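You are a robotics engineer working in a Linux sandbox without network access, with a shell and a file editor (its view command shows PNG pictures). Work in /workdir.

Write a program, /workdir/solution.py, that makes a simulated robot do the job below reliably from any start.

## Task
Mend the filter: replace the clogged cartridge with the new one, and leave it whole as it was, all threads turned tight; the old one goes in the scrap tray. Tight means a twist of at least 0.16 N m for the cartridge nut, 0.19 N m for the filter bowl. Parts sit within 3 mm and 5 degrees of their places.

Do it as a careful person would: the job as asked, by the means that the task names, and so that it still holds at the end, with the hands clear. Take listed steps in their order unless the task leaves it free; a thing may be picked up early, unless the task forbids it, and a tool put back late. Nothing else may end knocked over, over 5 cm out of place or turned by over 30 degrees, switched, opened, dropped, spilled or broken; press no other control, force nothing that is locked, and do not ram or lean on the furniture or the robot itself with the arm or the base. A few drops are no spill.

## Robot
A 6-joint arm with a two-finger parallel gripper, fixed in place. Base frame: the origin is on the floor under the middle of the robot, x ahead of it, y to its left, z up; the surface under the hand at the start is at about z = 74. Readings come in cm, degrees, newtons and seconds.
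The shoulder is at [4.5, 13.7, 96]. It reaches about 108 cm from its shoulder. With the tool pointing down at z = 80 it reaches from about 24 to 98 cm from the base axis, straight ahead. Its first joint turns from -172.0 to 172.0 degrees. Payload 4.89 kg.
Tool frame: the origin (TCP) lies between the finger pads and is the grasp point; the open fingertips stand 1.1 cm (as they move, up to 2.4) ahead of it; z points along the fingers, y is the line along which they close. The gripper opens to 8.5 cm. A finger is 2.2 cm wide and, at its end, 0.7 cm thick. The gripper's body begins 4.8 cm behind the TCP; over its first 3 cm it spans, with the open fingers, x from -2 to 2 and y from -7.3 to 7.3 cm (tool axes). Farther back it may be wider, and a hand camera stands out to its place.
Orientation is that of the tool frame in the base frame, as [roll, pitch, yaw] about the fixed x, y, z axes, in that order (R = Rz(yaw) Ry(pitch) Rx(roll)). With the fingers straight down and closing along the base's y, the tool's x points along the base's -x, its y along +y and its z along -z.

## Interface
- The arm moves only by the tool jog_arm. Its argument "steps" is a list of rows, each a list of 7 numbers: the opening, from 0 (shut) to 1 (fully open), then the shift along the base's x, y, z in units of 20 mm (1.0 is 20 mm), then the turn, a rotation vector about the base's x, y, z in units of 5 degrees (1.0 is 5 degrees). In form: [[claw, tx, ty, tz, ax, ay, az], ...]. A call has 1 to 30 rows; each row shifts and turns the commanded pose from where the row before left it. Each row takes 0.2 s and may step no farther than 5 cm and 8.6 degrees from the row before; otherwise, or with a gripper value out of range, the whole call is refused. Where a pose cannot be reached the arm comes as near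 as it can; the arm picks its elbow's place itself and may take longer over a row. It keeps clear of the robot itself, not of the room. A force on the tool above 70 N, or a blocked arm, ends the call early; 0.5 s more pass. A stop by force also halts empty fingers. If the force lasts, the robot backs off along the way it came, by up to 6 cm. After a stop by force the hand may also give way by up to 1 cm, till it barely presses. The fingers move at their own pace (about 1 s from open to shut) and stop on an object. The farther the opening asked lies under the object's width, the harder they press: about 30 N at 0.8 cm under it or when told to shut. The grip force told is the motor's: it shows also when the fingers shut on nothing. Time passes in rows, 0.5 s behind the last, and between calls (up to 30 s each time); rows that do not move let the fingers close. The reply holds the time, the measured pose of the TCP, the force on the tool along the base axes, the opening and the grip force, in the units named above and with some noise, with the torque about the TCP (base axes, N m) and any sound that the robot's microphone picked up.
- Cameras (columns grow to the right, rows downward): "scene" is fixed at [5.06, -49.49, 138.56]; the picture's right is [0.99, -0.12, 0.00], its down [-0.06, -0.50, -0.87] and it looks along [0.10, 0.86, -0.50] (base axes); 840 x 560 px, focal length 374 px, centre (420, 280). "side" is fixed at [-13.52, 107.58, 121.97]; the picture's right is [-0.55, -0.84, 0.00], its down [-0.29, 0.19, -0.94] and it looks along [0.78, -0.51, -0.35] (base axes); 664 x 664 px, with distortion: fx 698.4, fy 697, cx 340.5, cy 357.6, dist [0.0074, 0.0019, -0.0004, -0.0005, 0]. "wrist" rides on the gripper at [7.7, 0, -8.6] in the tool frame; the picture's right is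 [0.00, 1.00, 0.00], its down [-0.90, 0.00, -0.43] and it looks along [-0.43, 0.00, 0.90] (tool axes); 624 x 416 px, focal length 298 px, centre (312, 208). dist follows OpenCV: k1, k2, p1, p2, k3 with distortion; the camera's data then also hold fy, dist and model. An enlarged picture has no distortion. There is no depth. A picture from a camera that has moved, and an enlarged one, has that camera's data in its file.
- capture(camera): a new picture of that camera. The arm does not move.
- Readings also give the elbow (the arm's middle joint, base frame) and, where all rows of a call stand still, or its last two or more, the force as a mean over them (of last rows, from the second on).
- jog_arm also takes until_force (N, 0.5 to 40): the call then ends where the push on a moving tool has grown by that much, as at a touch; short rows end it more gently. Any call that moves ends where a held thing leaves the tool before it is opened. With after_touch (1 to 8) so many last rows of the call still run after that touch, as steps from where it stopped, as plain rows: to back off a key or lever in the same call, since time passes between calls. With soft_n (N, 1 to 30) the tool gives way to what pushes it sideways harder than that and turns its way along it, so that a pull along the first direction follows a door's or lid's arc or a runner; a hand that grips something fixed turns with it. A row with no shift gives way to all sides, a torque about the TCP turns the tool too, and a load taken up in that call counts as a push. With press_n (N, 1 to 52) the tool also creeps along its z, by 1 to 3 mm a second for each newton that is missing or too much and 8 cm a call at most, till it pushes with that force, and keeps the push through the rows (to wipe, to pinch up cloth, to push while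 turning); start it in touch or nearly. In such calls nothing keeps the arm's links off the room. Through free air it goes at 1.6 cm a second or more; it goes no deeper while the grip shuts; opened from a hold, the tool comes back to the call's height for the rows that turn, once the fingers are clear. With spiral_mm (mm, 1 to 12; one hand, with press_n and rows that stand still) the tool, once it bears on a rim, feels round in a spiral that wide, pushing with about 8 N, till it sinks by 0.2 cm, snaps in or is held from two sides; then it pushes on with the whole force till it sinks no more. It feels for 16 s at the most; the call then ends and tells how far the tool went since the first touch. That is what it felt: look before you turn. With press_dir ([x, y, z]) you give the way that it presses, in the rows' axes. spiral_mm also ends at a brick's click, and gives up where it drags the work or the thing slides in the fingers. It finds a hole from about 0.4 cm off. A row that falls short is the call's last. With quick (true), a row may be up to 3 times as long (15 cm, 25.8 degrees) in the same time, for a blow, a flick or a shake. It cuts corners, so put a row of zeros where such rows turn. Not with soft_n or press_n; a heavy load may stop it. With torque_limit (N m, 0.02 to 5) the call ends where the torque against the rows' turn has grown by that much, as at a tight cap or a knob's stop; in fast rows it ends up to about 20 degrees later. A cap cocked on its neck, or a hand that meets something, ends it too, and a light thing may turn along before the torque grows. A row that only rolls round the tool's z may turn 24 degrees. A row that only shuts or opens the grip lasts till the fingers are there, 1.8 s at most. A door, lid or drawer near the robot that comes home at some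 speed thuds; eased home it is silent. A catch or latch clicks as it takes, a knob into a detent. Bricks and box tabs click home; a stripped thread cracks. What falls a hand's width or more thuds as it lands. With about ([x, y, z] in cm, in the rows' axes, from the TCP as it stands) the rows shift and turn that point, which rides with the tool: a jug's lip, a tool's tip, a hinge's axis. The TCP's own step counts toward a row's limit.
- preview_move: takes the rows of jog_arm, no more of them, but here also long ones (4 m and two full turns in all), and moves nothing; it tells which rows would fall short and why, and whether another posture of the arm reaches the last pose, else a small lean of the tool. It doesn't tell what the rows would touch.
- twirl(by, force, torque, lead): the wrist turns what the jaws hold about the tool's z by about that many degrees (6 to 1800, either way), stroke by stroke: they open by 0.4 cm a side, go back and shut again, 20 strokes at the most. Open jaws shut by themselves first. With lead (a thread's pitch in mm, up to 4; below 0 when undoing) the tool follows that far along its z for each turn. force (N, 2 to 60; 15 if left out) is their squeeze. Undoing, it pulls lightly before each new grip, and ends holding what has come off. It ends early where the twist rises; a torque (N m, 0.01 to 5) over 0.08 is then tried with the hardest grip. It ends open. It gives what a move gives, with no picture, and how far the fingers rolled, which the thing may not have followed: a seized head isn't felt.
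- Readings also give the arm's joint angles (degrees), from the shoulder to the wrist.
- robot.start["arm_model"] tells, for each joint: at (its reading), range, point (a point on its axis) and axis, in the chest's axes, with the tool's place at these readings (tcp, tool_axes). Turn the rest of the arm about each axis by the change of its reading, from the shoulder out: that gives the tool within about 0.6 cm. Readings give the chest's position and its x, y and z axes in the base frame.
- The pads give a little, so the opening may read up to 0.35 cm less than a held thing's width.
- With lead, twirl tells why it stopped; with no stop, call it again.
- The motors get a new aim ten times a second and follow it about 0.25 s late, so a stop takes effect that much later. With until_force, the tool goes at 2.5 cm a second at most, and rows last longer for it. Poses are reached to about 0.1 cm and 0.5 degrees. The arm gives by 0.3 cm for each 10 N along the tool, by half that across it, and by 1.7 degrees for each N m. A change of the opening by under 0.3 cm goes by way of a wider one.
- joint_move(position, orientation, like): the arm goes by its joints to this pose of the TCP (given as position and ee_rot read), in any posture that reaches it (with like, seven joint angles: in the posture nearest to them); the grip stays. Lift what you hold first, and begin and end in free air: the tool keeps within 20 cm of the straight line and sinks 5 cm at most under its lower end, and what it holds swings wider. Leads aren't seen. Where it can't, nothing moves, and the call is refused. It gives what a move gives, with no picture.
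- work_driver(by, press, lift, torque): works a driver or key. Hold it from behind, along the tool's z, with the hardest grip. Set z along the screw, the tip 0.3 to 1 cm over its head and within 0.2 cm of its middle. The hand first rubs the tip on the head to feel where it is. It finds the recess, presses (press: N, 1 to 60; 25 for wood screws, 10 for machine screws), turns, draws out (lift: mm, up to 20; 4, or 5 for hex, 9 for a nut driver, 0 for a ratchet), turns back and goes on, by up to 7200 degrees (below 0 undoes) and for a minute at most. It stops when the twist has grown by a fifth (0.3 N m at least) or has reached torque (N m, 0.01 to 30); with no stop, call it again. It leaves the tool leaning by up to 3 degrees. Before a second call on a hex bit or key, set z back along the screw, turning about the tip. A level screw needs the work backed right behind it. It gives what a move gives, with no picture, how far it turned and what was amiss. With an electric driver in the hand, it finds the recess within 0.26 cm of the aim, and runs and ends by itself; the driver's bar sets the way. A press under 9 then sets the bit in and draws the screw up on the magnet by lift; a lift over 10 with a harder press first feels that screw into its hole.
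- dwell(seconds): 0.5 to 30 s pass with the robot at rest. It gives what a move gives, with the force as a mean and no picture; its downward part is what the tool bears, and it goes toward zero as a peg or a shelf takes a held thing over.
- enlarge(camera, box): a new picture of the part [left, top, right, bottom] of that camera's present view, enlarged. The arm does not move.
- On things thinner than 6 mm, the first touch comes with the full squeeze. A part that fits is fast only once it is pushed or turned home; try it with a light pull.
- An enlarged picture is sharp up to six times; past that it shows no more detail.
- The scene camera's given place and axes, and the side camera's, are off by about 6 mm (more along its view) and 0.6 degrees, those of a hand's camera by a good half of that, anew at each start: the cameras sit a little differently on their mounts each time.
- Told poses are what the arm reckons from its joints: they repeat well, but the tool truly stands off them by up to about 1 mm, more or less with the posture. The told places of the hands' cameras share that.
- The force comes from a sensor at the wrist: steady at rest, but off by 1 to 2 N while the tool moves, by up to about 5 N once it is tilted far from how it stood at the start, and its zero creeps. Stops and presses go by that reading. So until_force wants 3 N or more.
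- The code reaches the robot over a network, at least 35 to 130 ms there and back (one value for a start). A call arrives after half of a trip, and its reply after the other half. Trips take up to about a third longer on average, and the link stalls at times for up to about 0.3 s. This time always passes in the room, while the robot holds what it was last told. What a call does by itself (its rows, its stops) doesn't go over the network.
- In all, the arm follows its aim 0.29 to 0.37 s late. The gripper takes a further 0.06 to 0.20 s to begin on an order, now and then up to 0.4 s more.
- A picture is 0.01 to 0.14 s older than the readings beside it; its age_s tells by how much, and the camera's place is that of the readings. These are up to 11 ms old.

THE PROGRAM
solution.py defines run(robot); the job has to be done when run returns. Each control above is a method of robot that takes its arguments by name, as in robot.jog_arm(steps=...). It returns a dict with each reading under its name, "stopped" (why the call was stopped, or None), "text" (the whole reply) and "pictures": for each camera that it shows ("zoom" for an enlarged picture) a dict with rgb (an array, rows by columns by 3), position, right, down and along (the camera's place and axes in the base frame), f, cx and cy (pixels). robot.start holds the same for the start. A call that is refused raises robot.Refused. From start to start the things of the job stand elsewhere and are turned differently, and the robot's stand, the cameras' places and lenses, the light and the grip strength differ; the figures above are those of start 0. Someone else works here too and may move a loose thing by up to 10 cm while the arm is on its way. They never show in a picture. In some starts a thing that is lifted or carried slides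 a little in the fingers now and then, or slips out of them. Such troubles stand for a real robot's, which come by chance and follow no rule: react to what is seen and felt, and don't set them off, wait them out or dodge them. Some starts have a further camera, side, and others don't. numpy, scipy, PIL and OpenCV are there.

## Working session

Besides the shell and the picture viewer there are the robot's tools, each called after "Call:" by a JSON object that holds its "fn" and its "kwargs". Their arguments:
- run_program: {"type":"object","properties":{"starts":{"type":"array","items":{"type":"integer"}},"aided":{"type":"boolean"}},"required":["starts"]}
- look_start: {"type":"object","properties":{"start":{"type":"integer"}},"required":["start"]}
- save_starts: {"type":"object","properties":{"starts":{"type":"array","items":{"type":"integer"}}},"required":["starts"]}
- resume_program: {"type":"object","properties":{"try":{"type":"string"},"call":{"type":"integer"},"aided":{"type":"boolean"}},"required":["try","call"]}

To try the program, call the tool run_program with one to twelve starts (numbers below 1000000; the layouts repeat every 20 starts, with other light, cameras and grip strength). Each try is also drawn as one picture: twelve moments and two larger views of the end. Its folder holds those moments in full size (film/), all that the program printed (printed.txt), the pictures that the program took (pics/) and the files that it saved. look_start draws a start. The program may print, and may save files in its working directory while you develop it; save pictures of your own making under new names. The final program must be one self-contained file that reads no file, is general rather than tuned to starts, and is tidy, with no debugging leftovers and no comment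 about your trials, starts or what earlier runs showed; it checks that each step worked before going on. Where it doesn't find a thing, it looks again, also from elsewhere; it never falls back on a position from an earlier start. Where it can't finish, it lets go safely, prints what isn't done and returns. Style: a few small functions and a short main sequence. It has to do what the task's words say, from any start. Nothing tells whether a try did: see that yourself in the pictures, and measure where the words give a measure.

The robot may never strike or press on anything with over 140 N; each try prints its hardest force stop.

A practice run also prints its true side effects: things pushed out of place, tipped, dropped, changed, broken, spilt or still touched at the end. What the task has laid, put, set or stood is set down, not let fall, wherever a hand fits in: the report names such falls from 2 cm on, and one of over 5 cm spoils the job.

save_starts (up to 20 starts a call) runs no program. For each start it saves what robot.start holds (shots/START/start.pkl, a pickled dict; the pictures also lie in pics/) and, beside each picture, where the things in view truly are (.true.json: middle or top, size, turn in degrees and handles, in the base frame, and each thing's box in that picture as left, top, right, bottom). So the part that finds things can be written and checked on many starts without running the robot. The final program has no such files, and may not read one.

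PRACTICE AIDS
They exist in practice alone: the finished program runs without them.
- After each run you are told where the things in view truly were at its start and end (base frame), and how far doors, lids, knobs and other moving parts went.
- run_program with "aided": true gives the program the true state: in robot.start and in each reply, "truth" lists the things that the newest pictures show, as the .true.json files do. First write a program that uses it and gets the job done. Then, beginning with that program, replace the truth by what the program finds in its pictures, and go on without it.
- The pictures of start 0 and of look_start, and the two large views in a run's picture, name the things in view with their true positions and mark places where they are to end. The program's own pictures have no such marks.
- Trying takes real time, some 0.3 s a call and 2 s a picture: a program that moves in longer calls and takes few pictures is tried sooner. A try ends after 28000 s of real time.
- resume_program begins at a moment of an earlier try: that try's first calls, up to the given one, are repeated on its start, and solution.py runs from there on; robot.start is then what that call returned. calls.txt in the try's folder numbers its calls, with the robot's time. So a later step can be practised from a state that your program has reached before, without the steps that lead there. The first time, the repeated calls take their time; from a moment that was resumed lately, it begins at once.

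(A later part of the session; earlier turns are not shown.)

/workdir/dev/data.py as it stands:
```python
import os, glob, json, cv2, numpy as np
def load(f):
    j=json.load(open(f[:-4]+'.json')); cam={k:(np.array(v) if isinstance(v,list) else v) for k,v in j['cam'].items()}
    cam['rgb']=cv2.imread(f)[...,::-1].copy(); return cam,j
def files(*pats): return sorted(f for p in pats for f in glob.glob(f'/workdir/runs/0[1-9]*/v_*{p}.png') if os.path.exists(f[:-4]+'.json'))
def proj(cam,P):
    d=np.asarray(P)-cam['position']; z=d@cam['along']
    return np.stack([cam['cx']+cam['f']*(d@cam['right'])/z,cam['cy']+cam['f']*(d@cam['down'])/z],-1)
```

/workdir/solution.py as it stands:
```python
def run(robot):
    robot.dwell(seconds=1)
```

```bash
cd /workdir; ls; ls dev; cat dev/final.py
```

```text
dev
e1.py
e2.py
e3.py
e4.py
e5.py
e6.py
e7.py
e8.py
e9.py
lib.py
m.png
m1.png
m_scene.png
m_side.png
m_wrist.png
mo.py
mont.py
pics
runs
shots
show.py
solution.py
start0
aided.py
brief.py
build.sh
data.py
dump.pkl
dump.py
ev.pkl
ev.py
evalb.py
evalp.py
evalv.py
f2.py
f3.py
final.py
final_v1.py
fit.py
gather.py
o1.py
o2.py
o3.py
px.pkl
px.py
px2.py
showb.py
shown.py
showv.py
slips.py
stats.py
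sv.py
t1.py
t2.py
t3.py
t4.py
t5.py
tint.py
vis.py
wrap.py
"""Mend the vacuum filter: bowl and nut off, cartridge swapped, nut and bowl on again.

Things are found with the wrist camera and then centred by feel.
Units are cm, degrees, N and N m, in the base frame; heights count from the bench.
"""
from collections import namedtuple

import cv2
import numpy as np
from scipy.spatial import cKDTree
from scipy.spatial.transform import Rotation

BENCH = 74.0         # z of the work surface
CLEAR = 13.5         # higher than the filter and its parts
OVERVIEW = 32.0      # higher than the instruction board
OPEN = 8.5           # widest opening of the gripper
FINGERTIP = 2.38     # how far the nearly shut fingers reach beyond the TCP
WRIST = 160          # how far the wrist is turned either way from its middle
BLOCK = (6.9, 7.9)   # outline of the filter's blue block, as the bowl lets it be seen
TRAY = (12.3, 16.0)  # outline of the red scrap tray
UP = np.array([0.0, 0.0, 1.0])
ROUND = np.arange(0, 360, 15)
VIEWPOINTS = [(0, 0), (0, 90), (0, -90), (22, 0), (-14, 0), (22, 90), (-14, -90)]  # back, turn

# body: the length that has the full width; grip: the TCP above the foot; seat: the mounted foot.
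Part = namedtuple('Part', 'name pale width height body grip seat pitch turns twist', defaults=(0, 0, 0))
BOWL = Part('filter bowl', True, 5.45, 8.8, 8.4, 6.3, 3.4, pitch=0.2, turns=3, twist=0.35)
NUT = Part('cartridge nut', False, 2.45, 1.8, 1.4, 2.55, 8.9, pitch=0.1, turns=6, twist=0.3)
OLD = Part('clogged cartridge', False, 3.4, 5.5, 5.5, 4.7, 3.4)
NEW = Part('new cartridge', True, 3.4, 5.5, 5.5, 4.7, 3.4)

Site = namedtuple('Site', 'axis places')  # the filter's axis, and where each part was last
Sighting = namedtuple('Sighting', 'fit xy axis', defaults=(0, None, None))


class Mishap(Exception):
    """A step went wrong in a way that another attempt can mend."""


class Slip(Mishap):
    """The held part left the fingers."""


class Stuck(Exception):
    """The job cannot go on."""


def heading(degrees):
    return np.stack([np.cos(np.radians(degrees)), np.sin(np.radians(degrees))], -1)


def bearing(vector):
    return np.degrees(np.arctan2(vector[1], vector[0]))


def wrap(degrees):
    return (degrees + 180) % 360 - 180


def distance(a, b):
    return np.linalg.norm(np.subtract(a, b), axis=-1)


def ramp(values, none, full):
    return np.clip((values - none) / (full - none), 0, 1)


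def attitude(yaw, tilt):
    """Fingers down, the camera looking along yaw, the fingers swung that way by tilt."""
    return Rotation.from_euler('yz', [180 - tilt, yaw], degrees=True)


def rim(part, axis):
    """Points round the end of the part that the axis points to, from its centre."""
    across = np.linalg.svd([axis])[2][1:]
    return heading(ROUND) @ across * part.width / 2 + axis * part.body / 2


def room(spots, things):
    """The free distance from each spot to the nearest of the things, given as (xy, radius)."""
    return np.min([distance(spots, xy) - radius for xy, radius in things], axis=0)


# ---------------------------------------------------------------- seeing

def below_bench(shade):
    """How far each pixel falls short of the bare bench around it, whose shade follows glare."""
    local = np.median(shade[shade > 0.12])
    for _ in range(6):
        bare = abs(shade - local) < 0.06
        weight = bare + 1e-3
        local = cv2.blur(np.where(bare, shade, local) * weight, (91, 91)) / cv2.blur(weight, (91, 91))
    return local - shade


class View:
    """A picture with its camera, and maps of its colours relative to the bench."""

    def __init__(self, picture, camera_error=0.0, opening=OPEN):
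        self.eye = np.add(picture['position'], camera_error)
        self.axes = np.array([picture[name] for name in ('right', 'down', 'along')])
        self.focal, self.centre = picture['f'], np.array([picture['cx'], picture['cy']])
        smooth = cv2.GaussianBlur(picture['rgb'].astype(np.float32), (0, 0), 0.8)
        red, green, blue = np.log(smooth + 4).transpose(2, 0, 1)
        self.cool = below_bench(red - blue)  # 0 for the bench, in shadow too; 0.5 for grey
        self.light = green - np.median(green[abs(self.cool) < 0.08])
        self.red = ramp(red - green, 0.5, 0.9)
        self.blue = ramp(self.cool, 0.65, 0.95) * ramp(self.light, -2.2, -1.8)
        grey, black = ramp(self.cool, 0.08, 0.16), ramp(self.light, -1.3, -1.6)
        brown = ramp(below_bench((red + 3 * green) / 4 - blue), 0.02, 0.06) * ramp(self.light, -0.25, -0.45)
        self.solid = np.max([grey, black, brown], axis=0) * (1 - self.red)
        right, down = (np.indices(red.shape)[::-1] - self.centre[:, None, None]) / self.focal
        self.fingers = (down > 0.09) & (abs(right) > opening / 26) | (down > 0.64)

    def pixels(self, points):
        local = (points - self.eye) @ self.axes.T
        return self.centre + self.focal * local[..., :2] / local[..., 2:]

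    def points(self, pixels, height):
        """Where the rays through these pixels are at that height."""
        rays = np.c_[(pixels - self.centre) / self.focal, np.ones(len(pixels))] @ self.axes
        return self.eye + rays * (BENCH + height - self.eye[2]) / rays[:, 2:]

    def sample(self, shade, pixels, *layers):
        """A map's values at these pixels; NaN behind the fingers and outside the picture."""
        inside = np.clip(pixels, 0, np.array(shade.shape[1::-1]) - 1)
        at = tuple(np.moveaxis(inside.round().astype(int), -1, 0)[::-1])
        return np.where(self.fingers[at] | (inside != pixels).any(-1), np.nan, shade[at + layers])

    def find_box(self, shade, size):
        """The patch of that shade and size which has the most bare bench around it."""
        mask = cv2.morphologyEx(np.uint8(shade > 0.5), cv2.MORPH_CLOSE, np.ones((3, 3)))
        best = Sighting()
        for outline in cv2.findContours(mask, cv2.RETR_EXTERNAL, cv2.CHAIN_APPROX_NONE)[0]:
            xy, sides, _ = cv2.minAreaRect(np.float32(self.points(outline[:, 0], 1.8)[:, :2]))
            if np.allclose(sorted(sides), size, atol=2):
                ring = np.c_[xy + (size[1] / 2 + 4) * heading(ROUND), np.full(len(ROUND), BENCH)]
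                fit = 1 - np.nan_to_num(self.sample(self.solid, self.pixels(ring)), nan=0.4).mean()
                if fit > best.fit:
                    best = Sighting(fit, np.array(xy))
        return best

    def edges(self, grain):
        """For each direction of ROUND, how near each pixel lies to an edge that faces that way."""
        def slopes(shade):
            down, right = np.gradient(cv2.GaussianBlur(shade, (0, 0), grain / 2))
            return (right + 1j * down) * grain * 1000

        light, cool = slopes(self.light), slopes(2 * self.cool)
        slope = np.where(abs(light) > abs(cool), light, cool)
        crests = cv2.Canny(np.int16(slope.real), np.int16(slope.imag), 35, 70, L2gradient=True) > 0
        facing = [crests & (abs(np.cos(np.angle(slope) - way)) > 0.92) for way in np.radians(ROUND)]
        gaps = [cv2.distanceTransform(np.uint8(~edge), cv2.DIST_L2, 3) for edge in facing]
        return ramp(np.dstack(gaps), 2.5 * grain, 0.7 * grain)

    def tone(self, part):
        """Where the picture has a colour that the part can have."""
        pale = ramp(self.light, -0.7, -0.4) * (part is not OLD or self.cool > 0.25)
        return self.solid * (1 - self.blue) * (pale if part.pale else 1 - pale)

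    def match(self, part, centres, axis, edges, tone):
        """For each centre, the fit (0 to 1): edges on the outline, the part within, bench without."""
        spokes, middles = heading(ROUND), self.pixels(centres)[:, None]
        rims = self.pixels(centres[:, None] + np.vstack([rim(part, axis), rim(part, -axis)]))
        bounds = ((rims - middles) @ spokes.T).max(1)[:, None] / np.maximum(spokes @ spokes.T, 1e-6)

        def share(shade, scale, *layers):
            values = self.sample(shade, middles + spokes * bounds.min(2)[..., None] * scale, *layers)
            return np.nansum(values, 1) / np.maximum(np.isfinite(values).sum(1), 0.8 * len(spokes))

        within = share(self.solid, 0.75) * ramp(share(tone, 0.45), 0.2, 0.5 if part.pale else 0.9)
        without = 0.2 + 0.8 * share(1 - self.solid - self.red * (part is not OLD), 1.25)
        return share(edges, 1, bounds.argmin(2)) * within * without

    def find_part(self, part, others, near, spread):
        """The part, standing or lying, within spread of `near` and where none of the others is."""
        grain = max(1, part.width * self.focal / (self.eye[2] - BENCH - part.height / 2) / 28)
        edges, tone, step = self.edges(grain), self.tone(part), round(1.5 * grain)
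        pixels = np.argwhere(cv2.blur(tone, (6 * step, 6 * step))[::step, ::step] > 0.12)[:, ::-1] * step
        places = self.points(pixels, part.width / 2)[:, :2]
        pixels = pixels[(distance(places, near) < spread) & (room(places, others) > part.width / 2)]
        best = Sighting()
        for axis in [UP, *(np.r_[way, 0] for way in heading(ROUND[ROUND < 180]))]:
            centres = self.points(pixels, (part.height if axis[2] else part.width) / 2)
            fits = self.match(part, centres, axis, edges, tone) * (1 if axis[2] else 0.9)
            if fits.max(initial=0) > best.fit:
                centre = centres[(fits > 0.92 * fits.max()) & (distance(centres, centres[fits.argmax()]) < 1)].mean(0)
                best = Sighting(fits.max(), centre[:2], self.foot_to_top(part, centre, axis))
        return best

    def foot_to_top(self, part, centre, axis):
        """Point the axis of a lying part: the bowl's away from its black ring, others outward."""
        ends = [self.sample(self.light, self.pixels(centre + 0.9 * rim(part, way))) for way in (axis, -axis)]
        sign = np.nansum(ends[0] - ends[1]) if part is BOWL else axis @ centre
        return axis if axis[2] or sign > 0 else -axis

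    def find_spot(self, near, wanted):
        """The place nearest to `near` that has the wanted room of bare bench around it."""
        taken = cv2.morphologyEx(np.uint8(self.solid + self.red > 0.5), cv2.MORPH_OPEN, np.ones((4, 4)))
        taken = np.pad((taken | self.fingers)[1:-1, 1:-1], 1, constant_values=1)
        spots = self.points(np.argwhere(taken[::5, ::5] == 0)[:, ::-1] * 5, 0)[:, :2]
        free = cKDTree(self.points(np.argwhere(taken)[::3, ::-1], 0)[:, :2]).query(spots)[0]
        best = np.argmax(np.minimum(free, wanted) - 0.1 * distance(spots, near))
        return Sighting(free[best] / wanted, spots[best])


# ---------------------------------------------------------------- moving

class Hand:
    """The gripper: its commanded pose, its last readings and the part that it holds."""

    def __init__(self, robot):
        self.robot, self.now = robot, robot.start
        self.opening, self.held, self.dropped = OPEN, None, set()
        self.camera_error, self.attempt = np.zeros(3), 0
        self.resync()

    @property
    def position(self):
        return np.array(self.now['position'], float)

    @property
    def height(self):
        return self.position[2] - BENCH

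    @property
    def middle(self):
        """The yaw from which the wrist can turn equally far either way."""
        return self.now['joint angles'][0]

    def resync(self):
        """Take the measured pose for the commanded one."""
        self.aim = self.position
        self.rotation = Rotation.from_euler('xyz', self.now['ee_rot'], degrees=True)
        _, across, fingers = self.rotation.as_matrix().T
        rough = self.middle - self.now['joint angles'][-1]
        self.yaw = rough + wrap(bearing(across) - 90 - rough)
        self.tilt = np.degrees(np.arcsin(fingers[:2] @ heading(self.yaw)))

    def jog(self, shift=(0, 0, 0), turns=((0, 0, 0),), **options):
        """One row for each turn, all with the same shift; tells why it stopped, if it did."""
        rows = [np.r_[self.opening / OPEN, np.divide(shift, 2), np.divide(turn, 5)].tolist() for turn in turns]
        self.now = self.robot.jog_arm(steps=rows, **options)
        stopped = self.now['stopped']
        if stopped and 'left the tool' in stopped:
            self.now = self.robot.dwell(seconds=3)
        if self.held and self.now['gripper_width'] < self.held.width - 1:
            self.dropped.add(self.held)
            self.held = None
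            self.resync()
            raise Slip('it slipped out of the fingers')
        return stopped

    def move(self, to=None, yaw=None, tilt=0, pace=2.5, turn=8, **options):
        """Go straight, by pace and turn a row at most; False if something stopped the hand."""
        to = self.aim if to is None else np.array(to, float)
        yaw = self.yaw if yaw is None else yaw
        shift = to - self.aim
        swing = np.hypot(yaw - self.yaw, tilt - self.tilt)
        count = int(np.ceil(max(1, np.linalg.norm(shift) / pace, swing / turn)))
        angles = np.linspace([self.yaw, self.tilt], [yaw, tilt], count + 1)[1:]
        poses = [self.rotation] + [attitude(*pair) for pair in angles]
        turns = [(b * a.inv()).as_rotvec(degrees=True) for a, b in zip(poses, poses[1:])]
        for first in range(0, count, 30):
            stopped = self.jog(shift / count, turns[first:first + 30], **options)
            if stopped and "row's line" in self.now['text']:
                self.aim = self.aim + shift * ((self.position - self.aim) @ shift) / (shift @ shift)
                self.rotation = poses[-1]
                return False
            if stopped or 'out of reach' in self.now['text']:
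                self.resync()
                return not stopped
        self.aim, self.yaw, self.tilt, self.rotation = to, yaw, tilt, poses[-1]
        return True

    def rise(self, by, **options):
        return self.move(self.aim + by * UP, **options)

    def lower(self, height, pace=0.5, **options):
        """Sink to that height; False if the hand touched something first."""
        return self.rise(BENCH + height - self.aim[2], pace=pace, until_force=5, **options)

    def travel(self, xy, yaw, height=0):
        """Rise clear of what is on the bench and cross to xy, there no lower than height."""
        clear = BENCH + CLEAR + (self.held.grip if self.held else FINGERTIP)
        risen = self.aim[2] > clear - 0.1 or self.rise(clear - self.aim[2], pace=1.5)
        if not (risen and self.move([*xy, max(clear, BENCH + height)], yaw)):
            raise Mishap('the hand was stopped on its way')

    def overlook(self, xy, back=0, turn=0, height=OVERVIEW):
        """Go high above xy, or so far back from it, as near as the arm reaches."""
        radius = np.clip(np.linalg.norm(xy) - back, 40, 118 - height)
        self.travel(radius * heading(bearing(xy)), bearing(xy) + turn, height)

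    def settle(self):
        """Take up what the hand stands beside its aim."""
        for _ in range(4):
            miss = self.aim - self.position
            if 0.06 < np.linalg.norm(miss[:2]) < 1:
                self.jog(miss * 0.8)

    def open(self, width=OPEN):
        self.opening, self.held = min(width, OPEN), None
        self.jog()

    def take(self, part):
        """Shut the fingers, and check by their opening that they hold the part."""
        self.open(0)
        if abs(self.now['gripper_width'] - part.width) > 0.3:
            self.open(part.width + 2.4)
            raise Mishap('the fingers did not close on it')
        self.held = part

    def look(self):
        if not self.held and self.opening < OPEN:
            self.open()
        picture = self.robot.capture(camera='wrist')['pictures']['wrist']
        return View(picture, self.rotation.apply(self.camera_error), self.now['gripper_width'])


# ---------------------------------------------------------------- finding

def search(hand, name, near, finder):
    """Look round `near`, from one side after another, till the finder has a good sighting."""
    best = Sighting()
    for back, turn in np.roll(VIEWPOINTS, -hand.attempt, axis=0):
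        hand.overlook(near, back, turn)
        best = max(best, finder(hand.look()), key=lambda seen: seen.fit)
        if best.fit > 0.6:
            break
    if best.fit < 0.25:
        raise Stuck(f'cannot see the {name}')
    return best.xy


def find_block(hand, xy, turn, height):
    hand.overlook(xy, turn=turn, height=height)
    view = hand.look()
    return view.find_box(view.blue, BLOCK)


def find_filter(hand):
    """Sweep the bench for the blue block, beginning where the scene camera shows the red tray."""
    scene = View(hand.robot.start['pictures']['scene'])
    red = np.argwhere(scene.red > 0.9)[:, ::-1]
    first = bearing(np.median(scene.points(red, 2), axis=0) if len(red) > 50 else hand.aim)
    hand.rise(max(0, OVERVIEW - hand.height))
    for swing in (-10, -40, 20, -70, 50):
        for radius in (80, 62):
            block = find_block(hand, radius * heading(first + swing), 0, OVERVIEW + 5)
            if block.fit < 0.5:
                continue
            sides = [find_block(hand, block.xy, turn, OVERVIEW - 3) for turn in (90, -90)]
            if all(seen.fit > 0.5 and distance(seen.xy, block.xy) < 3 for seen in sides):
                return (sides[0].xy + sides[1].xy) / 2
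    raise Stuck('cannot see the filter')


def feel_axis(hand, xy):
    """Grip the mounted bowl crosswise by turns: each grip draws the hand onto the filter's axis."""
    hand.travel(xy, bearing(xy))
    if not hand.lower(BOWL.seat + BOWL.grip):
        raise Stuck('the fingers do not pass the bowl')
    for turn in (0, -90, 0, -90):
        hand.move(yaw=bearing(xy) + turn, turn=23)
        hand.move([*xy, hand.aim[2]])
        hand.take(BOWL)
        across = heading(hand.yaw + 90)
        xy = xy + across * ((hand.position[:2] - xy) @ across)
        hand.open(BOWL.width + 1.6)
    return xy


def top_is_at(hand, top):
    """Touch the part under the hand, either side of its middle: is its top at that height?"""
    hand.rise(top + FINGERTIP + 2.5 - hand.height)
    hand.open(1.9)
    hand.lower(top + FINGERTIP - 0.5, pace=0.15)
    felt = hand.height - FINGERTIP
    hand.rise(1.5)
    return abs(felt - top) < 0.2


def find_tray(hand, near):
    return search(hand, 'scrap tray', near, lambda view: view.find_box(view.red, TRAY))


def free_spot(hand, site, wanted):
    """A bare place on the bench, on this side of the filter."""
    before = site.axis - 18 * heading(bearing(site.axis))
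    return search(hand, 'bare bench', before, lambda view: view.find_spot(site.axis, wanted))


def others(site, part):
    """The filter and the other parts, each as (xy, radius)."""
    return [(site.axis, 3.5)] + [(xy, p.width / 2) for p, xy in site.places.items() if p != part]


def locate(hand, site, part):
    """Find the part on the bench, looking first where it was last."""
    near, things = site.places.get(part, site.axis), others(site, part)
    site.places[part] = search(hand, part.name, near, lambda view: view.find_part(part, things, near, 40))
    return site.places[part]


def see_below(hand, site, part):
    """Look at the part, which should be under the hand."""
    seen = hand.look().find_part(part, others(site, part), hand.aim[:2], 6)
    if seen.fit < 0.25 or distance(seen.xy, hand.aim[:2]) > 2.5:
        raise Mishap('it is not where it was')
    return seen


def roomy_yaw(xy, things, liked):
    """The yaw from which fingers and camera have the most room for a quarter turn clockwise."""
    def worth(turn):
        yaws = bearing(xy) + turn - np.array([0, 45, 90])
        outline = np.vstack([5 * heading(yaws + 90), 5 * heading(yaws - 90), -9 * heading(yaws)])
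        return np.minimum(room(xy + outline, things), 4).mean() - abs(wrap(turn - liked)) / 2000
    return bearing(xy) + max(range(90 - WRIST, WRIST, 10), key=worth)


# ---------------------------------------------------------------- threads

def grip_mounted(hand, site, part, turns_up, turn):
    """Take a new grip on a part that is so many turns up its thread, with the wrist at turn."""
    hand.open(part.width + 1.6)
    hand.move([*site.axis, hand.aim[2]])
    hand.move(yaw=hand.middle + turn, turn=23)
    if not hand.lower(part.seat + part.grip + part.pitch * np.clip(turns_up, 0, part.turns)):
        raise Mishap('the fingers did not pass it')
    hand.take(part)


def stroke(hand, part, end, pace, limit):
    """Turn the wrist to end, following the thread; False if the twist reached the limit."""
    yaw = hand.middle + end
    hand.rise(part.pitch * (yaw - hand.yaw) / 720)
    return hand.move(yaw=yaw, turn=pace, torque_limit=limit)


def comes_free(hand):
    """Pull lightly on the held part."""
    before = hand.height
    hand.rise(0.5)
    if hand.height > before + 0.25 and abs(hand.now['force'][2]) < 6:
        return True
    hand.rise(-0.5)
    return False


def take_off(hand, site, part):
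    """Grip the part on the filter and turn it till it is free."""
    hand.travel(site.axis, bearing(site.axis))
    hand.settle()
    if not part.turns:
        return grip_mounted(hand, site, part, 0, 0)
    for strokes in range(part.turns + 3):
        grip_mounted(hand, site, part, strokes * WRIST / 180, -WRIST)
        stroke(hand, part, WRIST, 20, limit=1.0)
        if comes_free(hand):
            return
    raise Stuck(f'the thread of the {part.name} does not let go')


def run_down(hand, site, part):
    """Turn a part whose thread has caught till it meets its seat."""
    for strokes in range(1, part.turns + 3):
        grip_mounted(hand, site, part, part.turns - strokes * WRIST / 180, WRIST)
        if not stroke(hand, part, -WRIST, 12, limit=0.1):
            return


def tighten(hand, site, part):
    for _ in range(3):
        grip_mounted(hand, site, part, 0, 100)
        hand.now = hand.robot.twirl(by=150, force=30, torque=part.twist, lead=part.pitch * 10)
        tight = 'rose to the torque' in hand.now['text']
        hand.resync()
        hand.open(part.width + 1.6)
        if tight:
            return
    raise Stuck(f'the {part.name} does not come tight')


# ---------------------------------------------------------------- fetching

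def grip_fallen(hand, part, seen):
    """Grip a fallen part across its middle; tells how far that is below the TCP."""
    middle = (part.height if seen.axis[2] else part.width) / 2
    turn = 0 if seen.axis[2] else np.clip(wrap(bearing(seen.axis) - bearing(seen.xy)), -172, 172)
    hand.travel(seen.xy, bearing(seen.xy) + turn)
    hand.open(part.width + 2)
    hand.lower(max(FINGERTIP + 0.17, middle + 0.6))
    hand.take(part)
    return hand.height - middle


def tip(hand, site, part, seen):
    """Take a fallen part to a free spot and swing it a quarter turn, its far end upward."""
    spot = free_spot(hand, site, wanted=14)
    below = grip_fallen(hand, part, seen)
    height = hand.height
    hand.travel(spot, bearing(spot))
    site.places[part] = spot
    hand.lower(height)
    hand.open(part.width + 0.5)
    hand.move([*spot + heading(hand.yaw) * below * np.tan(np.radians(50)), BENCH + height + 0.5], tilt=-50, turn=5)
    hand.lower(height, tilt=-50)
    hand.take(part)
    hand.rise(part.height / 2 + 2, tilt=-50)
    hand.move(tilt=40, turn=5)
    hand.lower(FINGERTIP, pace=0.12, tilt=40)
    hand.open()
    hand.rise(10, tilt=40)


def grip_crosswise(hand, part):
    """Grip the standing part, then again a quarter turn on, so that it is in the hand's middle."""
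    hand.open(part.width + 2.4)
    if not hand.lower(part.grip):
        raise Mishap('the fingers did not pass it')
    hand.take(part)
    hand.open(part.width + 2)
    hand.move(yaw=hand.yaw - 90, turn=23)
    hand.take(part)


def pick_up(hand, site, part):
    """Find the part on the bench, see it again on the way down, and grip it upright."""
    xy = locate(hand, site, part)
    hand.travel(xy, roomy_yaw(xy, others(site, part), liked=45 + 70 * hand.attempt))
    seen = see_below(hand, site, part)
    if part is OLD and not seen.axis[2]:
        return grip_fallen(hand, part, seen)
    if not seen.axis[2]:
        hand.dropped.add(part)
        tip(hand, site, part, seen)
        raise Mishap('it lay on its side')
    hand.lower(part.height + 3)
    hand.move([*see_below(hand, site, part).xy, hand.aim[2]])
    grip_crosswise(hand, part)
    if part in hand.dropped:
        hand.open(part.width + 2)
        if not top_is_at(hand, part.height):
            tip(hand, site, part, Sighting(1, hand.aim[:2], UP))
            raise Mishap('it stood on its head')
        hand.dropped.remove(part)
        hand.move(yaw=hand.yaw + 90, turn=23)
        grip_crosswise(hand, part)


def fetch(hand, site, part):
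    """Get the part into the hand: from the filter if it may be there, else from the bench."""
    if part in site.places and distance(site.places[part], site.axis) < 2:
        try:
            return take_off(hand, site, part)
        except Mishap as mishap:
            print(f'{part.name}, on the filter: {mishap}')
    pick_up(hand, site, part)


# ---------------------------------------------------------------- placing

def set_down(hand, site, part, xy, floor=0.0):
    """Carry the held part to xy, lower it till it stands and let go."""
    hand.travel(xy, bearing(xy))
    if hand.lower(floor + part.grip + 2):
        hand.lower(floor + FINGERTIP - 1, pace=0.12)
    site.places[part] = xy
    hand.open(part.width + 2.4)
    hand.travel(xy, hand.yaw)


def park(hand, site, part, spot):
    """Stand the part on the bench, and learn from its picture how far the camera is off."""
    set_down(hand, site, part, spot)
    miss = spot - see_below(hand, site, part).xy
    if np.linalg.norm(miss) < 1.5:
        hand.camera_error += hand.rotation.inv().apply([*miss, 0])


def scrap(hand, site, part, tray):
    """Stand the part in the tray, and check that the tray is still under it."""
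    hand.travel(tray, bearing(tray))
    view = hand.look()
    seen = view.find_box(view.red, TRAY)
    tray = seen.xy if seen.fit > 0.3 else find_tray(hand, tray)
    set_down(hand, site, part, tray, floor=0.4)
    if distance(find_tray(hand, tray), tray) > 3:
        raise Mishap('it is not in the tray')


def fell_into_tray(hand, site, part):
    return distance(locate(hand, site, part), find_tray(hand, site.places[part])) < 6.9


def put_on(hand, site, part):
    """Lower the held part onto the filter and start its thread; False if it does not go on."""
    height = part.seat + part.grip + part.pitch * part.turns
    hand.travel(site.axis, bearing(site.axis) + WRIST - 20)
    hand.settle()
    hand.lower(height - 1.5, pace=0.25)
    if hand.height > height + 0.15:
        hand.jog(turns=np.zeros((3, 3)), press_n=6, spiral_mm=5)
        hand.resync()
    if hand.height > height + 2:
        return False
    if part.turns:
        stroke(hand, part, -WRIST, 12, limit=0.1)
    return not (part.turns and comes_free(hand))


def mount(hand, site, part):
    """Put the held part on the filter, check that it is down on its seat, and tighten it."""
    if not put_on(hand, site, part):
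        set_down(hand, site, part, site.places[part])
        raise Mishap('it did not go on')
    site.places[part] = site.axis
    if part.turns:
        run_down(hand, site, part)
    hand.open(part.width + 1.6)
    if not top_is_at(hand, part.seat + part.height):
        raise Mishap('it is not down on its seat')
    if part.turns:
        tighten(hand, site, part)


# ---------------------------------------------------------------- the job

def deliver(hand, site, part, put, *where):
    """Fetch the part and put it in its place, anew after a mishap."""
    for attempt in range(10):
        hand.attempt = attempt
        try:
            if not hand.held:
                fetch(hand, site, part)
            return put(hand, site, part, *where)
        except Mishap as mishap:
            print(f'{part.name}: {mishap}')
            if isinstance(mishap, Slip):
                site.places[part] = hand.aim[:2]
                if put is scrap and fell_into_tray(hand, site, part):
                    return
    raise Stuck(f'the {part.name} does not go to its place')


def remove(hand, site, part):
    site.places[part] = site.axis
    if part is OLD:
        deliver(hand, site, part, scrap, find_tray(hand, site.axis))
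    else:
        deliver(hand, site, part, park, free_spot(hand, site, wanted=10))


def install(hand, site, part):
    deliver(hand, site, part, mount)


def withdraw(hand):
    """Put down what the hand may still hold, and take the hand away."""
    try:
        if hand.held:
            hand.lower(0, pace=0.25)
            hand.open(hand.held.width + 2.4)
        hand.overlook(hand.aim[:2], back=15)
    except (Mishap, hand.robot.Refused) as trouble:
        print(f'Withdrawing: {trouble}')


def run(robot):
    hand = Hand(robot)
    steps = [(remove, BOWL), (remove, NUT), (remove, OLD), (install, NEW), (install, NUT), (install, BOWL)]
    try:
        site = Site(feel_axis(hand, find_filter(hand)), {})
        locate(hand, site, NEW)
        while steps:
            step, part = steps[0]
            step(hand, site, part)
            steps.pop(0)
    except (Stuck, Mishap, robot.Refused) as trouble:
        print(f'Stopped: {trouble}. Not done:', ', '.join(f'{s.__name__} the {p.name}' for s, p in steps))
    withdraw(hand)
```

```bash
cd /workdir; cat dev/wrap.py; cat dev/build.sh; cat dev/brief.py; ls runs
```

```text
# ================= development wrapper =================
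import json as _json, sys as _sys, time as _time, traceback as _tb
_LOG=open('log.txt','w',buffering=1)
def L(*a): _LOG.write(' '.join(str(x) for x in a)+'\n')
_print=print
def print(*a,**k): L('PRINT',*a); _print(*a,**k)
_SKIP=("joints allow a turn about the tool's z of",'time_s','position','ee_rot','force','torque','gripper_width','grasp_force','joint angles','elbow','chest position','chest axes','mean force')
def _stack():
    f=_sys._getframe(2); names=[]; part=''
    while f:
        n=f.f_code.co_name
        if n in('run','_run'): break
        if n not in('jog','call','<lambda>','<listcomp>','deliver','rise','move'): names.append(n)
        if not part and isinstance(f.f_locals.get('part'),Part): part=f.f_locals['part'].name.replace('cartridge','c').replace(' ','')
        f=f.f_back
    return part,names
class _Spy:
    def __init__(s,r): s.r=r; s.start=r.start; s.Refused=r.Refused; s.n=0; s.T={}; s.last=r.start; s.hook=None
    def __getattr__(s,name):
        def call(**k):
            part,names=_stack()
            if s.hook: s.hook(s,name,k,part,names)
            r=getattr(s.r,name)(**k); s.n+=1
            fresh=[t['name'] for t in r.get('truth',[])]
            for t in r.get('truth',[]): s.T[t['name']]=t
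            tag=part+' '+'<'.join(names[:3])
            if name=='capture':
                p=r['pictures'][k['camera']]; base=f"v_{s.n:03d}_{names[1]}_{part}"
                cv2.imwrite(base+'.png',p['rgb'][...,::-1])
                _json.dump({'cam':{a:np.asarray(v).tolist() for a,v in p.items() if a!='rgb'},'truth':s.T,'fresh':fresh,'position':s.last['position'],'ee_rot':s.last['ee_rot'],'w':s.last['gripper_width']},open(base+'.json','w'))
                L(s.n,tag,'PIC'); return r
            s.last=r
            extra=[l[:110] for l in r['text'].split('\n') if l.split(':')[0] not in _SKIP]
            L(f"{s.n} {tag} t{r['time_s']} p{r['position']} r{r['ee_rot']} F{r.get('mean force',r['force'])} Tz{r['torque'][2]} w{r['gripper_width']} g{r['grasp_force']:.0f}",*extra)
            return r
        return call
def _trace(owner,name):
    f=getattr(owner,name) if not isinstance(owner,dict) else owner[name]
    def call(*a,**k):
        t=_time.process_time(); r=f(*a,**k)
        L('   =',name,[np.round(x,2).tolist() if x is not None else None for x in r] if isinstance(r,Sighting) else np.round(np.array(r,float),2).tolist(),f'cpu{_time.process_time()-t:.1f}'); return r
    if isinstance(owner,dict): owner[name]=call
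    else: setattr(owner,name,call)
for _n in('find_box','find_part','find_spot'): _trace(View,_n)
for _n in('find_filter','feel_axis','top_is_at','comes_free'): _trace(globals(),_n)
_run=run
HOOK=None
def run(robot):
    spy=_Spy(robot); spy.hook=HOOK
    try: _run(spy)
    except Exception: L('CRASH',_tb.format_exc()); raise
#!/bin/bash
cd /workdir && cat dev/final.py dev/wrap.py "$@" > solution.py && python -c "import solution" && rm -f log.txt
import sys,re
for l in open(sys.argv[1]+'/log.txt'):
    if l.startswith(('   =','PRINT','CRASH','HOOK')) and 'comes_free 0' not in l or 'PIC' in l: print(l.rstrip()[:150].replace('look<look_at<',''))
002_start0
003_start0
004_start0
005_start0
006_start0
007_start0
008_start0
009_start0
010_start0
011_start0
012_start0
013_start1
013_start2
013_start3
013_start4
013_start5
013_start6
013_start7
013_start8
014_start1
015_start1
016_start13
016_start2
016_start3
016_start4
016_start5
016_start6
016_start7
016_start8
017_start10
017_start11
017_start12
017_start14
017_start15
017_start16
017_start17
017_start18
017_start19
017_start22
017_start33
017_start9
018_start13
019_start13
020_start13
020_start20
020_start21
020_start23
020_start24
020_start25
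020_start26
020_start27
020_start28
020_start29
020_start30
020_start31
021_start100
021_start101
021_start102
021_start103
021_start104
021_start105
021_start106
021_start107
021_start108
021_start109
021_start110
021_start111
022_start100
022_start101
022_start110
022_start112
022_start113
022_start114
022_start115
022_start116
022_start117
022_start118
022_start119
022_start120
023_start31
```

View /workdir/start0/pics/000_scene.png

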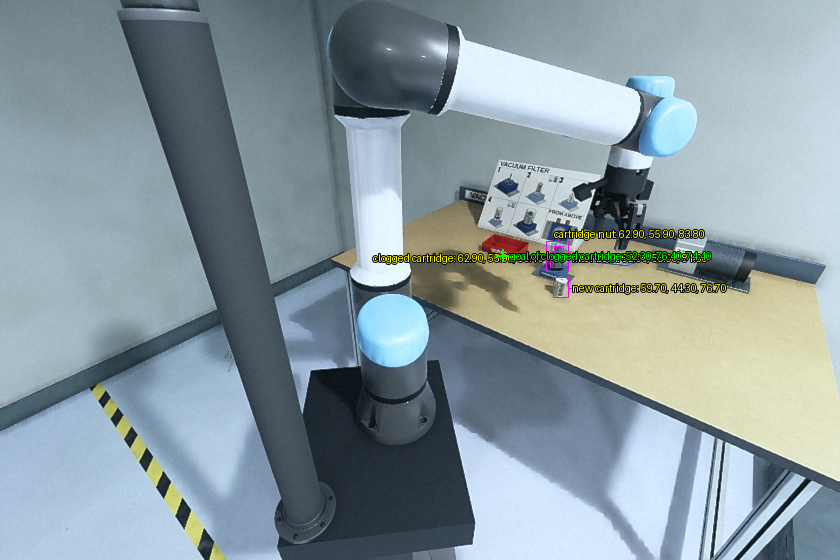

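```bash
cd /workdir/dev; cat t2.py; cat gather.py; ls ../runs/020_start20 | head -50
```

```text
from data import *
from final import *
import sys
rows=[];R=[]
for f in sorted(glob.glob('/workdir/runs/02*/v_00[357]_find_block_.png')):
    cam,j=load(f); v=View(cam,0,j['w']); s=v.find_box(v.blue,BLOCK)
    log=open(os.path.dirname(f)+'/log.txt').read()
    import re
    m=re.search(r'feel_axis (\[.*?\])',log); t=np.array(eval(m.group(1))) if m else np.array(j['truth']['filter bowl']['centre'][:2])
    mask = cv2.morphologyEx(np.uint8(v.blue > 0.5), cv2.MORPH_CLOSE, np.ones((3, 3)))
    o=[]
    for outline in cv2.findContours(mask, cv2.RETR_EXTERNAL, cv2.CHAIN_APPROX_NONE)[0]:
        xy, sides, _ = cv2.minAreaRect(np.float32(v.points(outline[:, 0], 1.8)[:, :2]))
        if distance(xy,t)<4 and max(sides)>2: o.append((np.round(xy-t,1).tolist(),np.round(sorted(sides),1).tolist()))
    print(f[14:32],round(s.fit,2),o)
    px=v.pixels(np.r_[t,76]).astype(int)
    if s.fit<0.5 or len(rows)<4:
        im=np.hstack([cv2.getRectSubPix(np.ascontiguousarray(i),(130,130),tuple(map(float,px))) for i in (cam['rgb'][...,::-1],np.uint8(np.dstack([v.blue*255,v.blue*255,v.solid*150])))])
        rows.append(cv2.resize(im,None,fx=2,fy=2))
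while len(rows)%3: rows.append(rows[0]*0)
cv2.imwrite('../m.png',np.vstack([np.hstack(rows[i:i+3]) for i in range(0,len(rows),3)]))

import random as _random
def _drop(hand, site, part, to, rnd):
    hand.travel(hand.aim[:2], hand.yaw)
    shift=np.r_[to-hand.aim[:2],0]; n=max(4,int(np.ceil(np.linalg.norm(shift)/2.0)))
    k=rnd.randint(1,3) if part is OLD else rnd.randint(1,max(1,n-2)) if part is not NEW else rnd.randint(0,max(0,n-4))
    rows=[[0 if i<k else 1,*(shift/n/2).tolist(),0,0,0] for i in range(n)]
    L('HOOK drop',part.name,k,n)
    hand.now=hand.robot.jog_arm(steps=rows); hand.held=None; hand.opening=OPEN
    hand.now=hand.robot.dwell(seconds=4); hand.resync()
def _shots(hand, site, part, rnd):
    spy=hand.robot
    hand.overlook(site.axis,12); hand.look()
    t=spy.T.get(part.name); L('HOOK truth',t)
    if not t or t['centre'][2]<73 or not 35<np.linalg.norm(t['centre'][:2])<93: return
    xy=np.array(t['centre'][:2])
    def far(hand,part):
        for back,turn in ((0,0),(0,90),(0,-90),(22,0)):
            hand.overlook(xy+[rnd.uniform(-8,8),rnd.uniform(-8,8)],back,turn); hand.look()
    def hover(hand,part):
        for turn in (-120,0,120):
            hand.travel(xy+[rnd.uniform(-1,1),rnd.uniform(-1,1)],bearing(xy)+turn+rnd.uniform(-25,25)); hand.look()
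    far(hand,part)
    if (xy-site.axis)@heading(bearing(xy))<12: hover(hand,part)
def _run(robot):
    hand=Hand(robot); rnd=_random.Random(str(robot.start['pictures']['scene']['position']))
    site=Site(feel_axis(hand,find_filter(hand)),{})
    tray=search(hand,'tray',site.axis,find_tray)
    remove(hand,site,BOWL) 
    for part in (NUT,OLD):
        to=tray if part is OLD else free_spot(hand,site,10)
        try:
            take_off(hand,site,part); _drop(hand,site,part,to,rnd)
        except Mishap as m: L('HOOK',m)
        _shots(hand,site,part,rnd)
    for part in (NEW,BOWL):
        for p in (NUT,OLD,NEW,BOWL):
            if p.name in robot.T and (p is not NEW or part is BOWL): site.places[p]=np.array(robot.T[p.name]['centre'][:2])
        for _ in range(3):
            try:
                pick_up(hand,site,part); _drop(hand,site,part,site.axis,rnd); break
            except Mishap as m: L('HOOK',m)
        _shots(hand,site,part,rnd)
    withdraw(hand)
calls.txt
film
film.png
log.txt
pics
printed.txt
solution.py
v_003_find_block_.json
v_003_find_block_.png
v_005_find_block_.json
v_005_find_block_.png
v_007_find_block_.json
v_007_find_block_.png
v_029_search_filterbowl.json
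v_029_search_filterbowl.png
v_075_see_below_filterbowl.json
v_075_see_below_filterbowl.png
v_077_search_cnut.json
v_077_search_cnut.png
v_150_see_below_cnut.json
v_150_see_below_cnut.png
v_152_search_cloggedc.json
v_152_search_cloggedc.png
v_162_scrap_cloggedc.json
v_162_scrap_cloggedc.png
v_171_search_cloggedc.json
v_171_search_cloggedc.png
v_173_search_newc.json
v_173_search_newc.png
v_175_see_below_newc.json
v_175_see_below_newc.png
v_177_see_below_newc.json
v_177_see_below_newc.png
v_199_search_cnut.json
v_199_search_cnut.png
v_201_see_below_cnut.json
v_201_see_below_cnut.png
v_203_see_below_cnut.json
v_203_see_below_cnut.png
v_275_search_filterbowl.json
v_275_search_filterbowl.png
v_277_see_below_filterbowl.json
v_277_see_below_filterbowl.png
v_279_see_below_filterbowl.json
v_279_see_below_filterbowl.png
```

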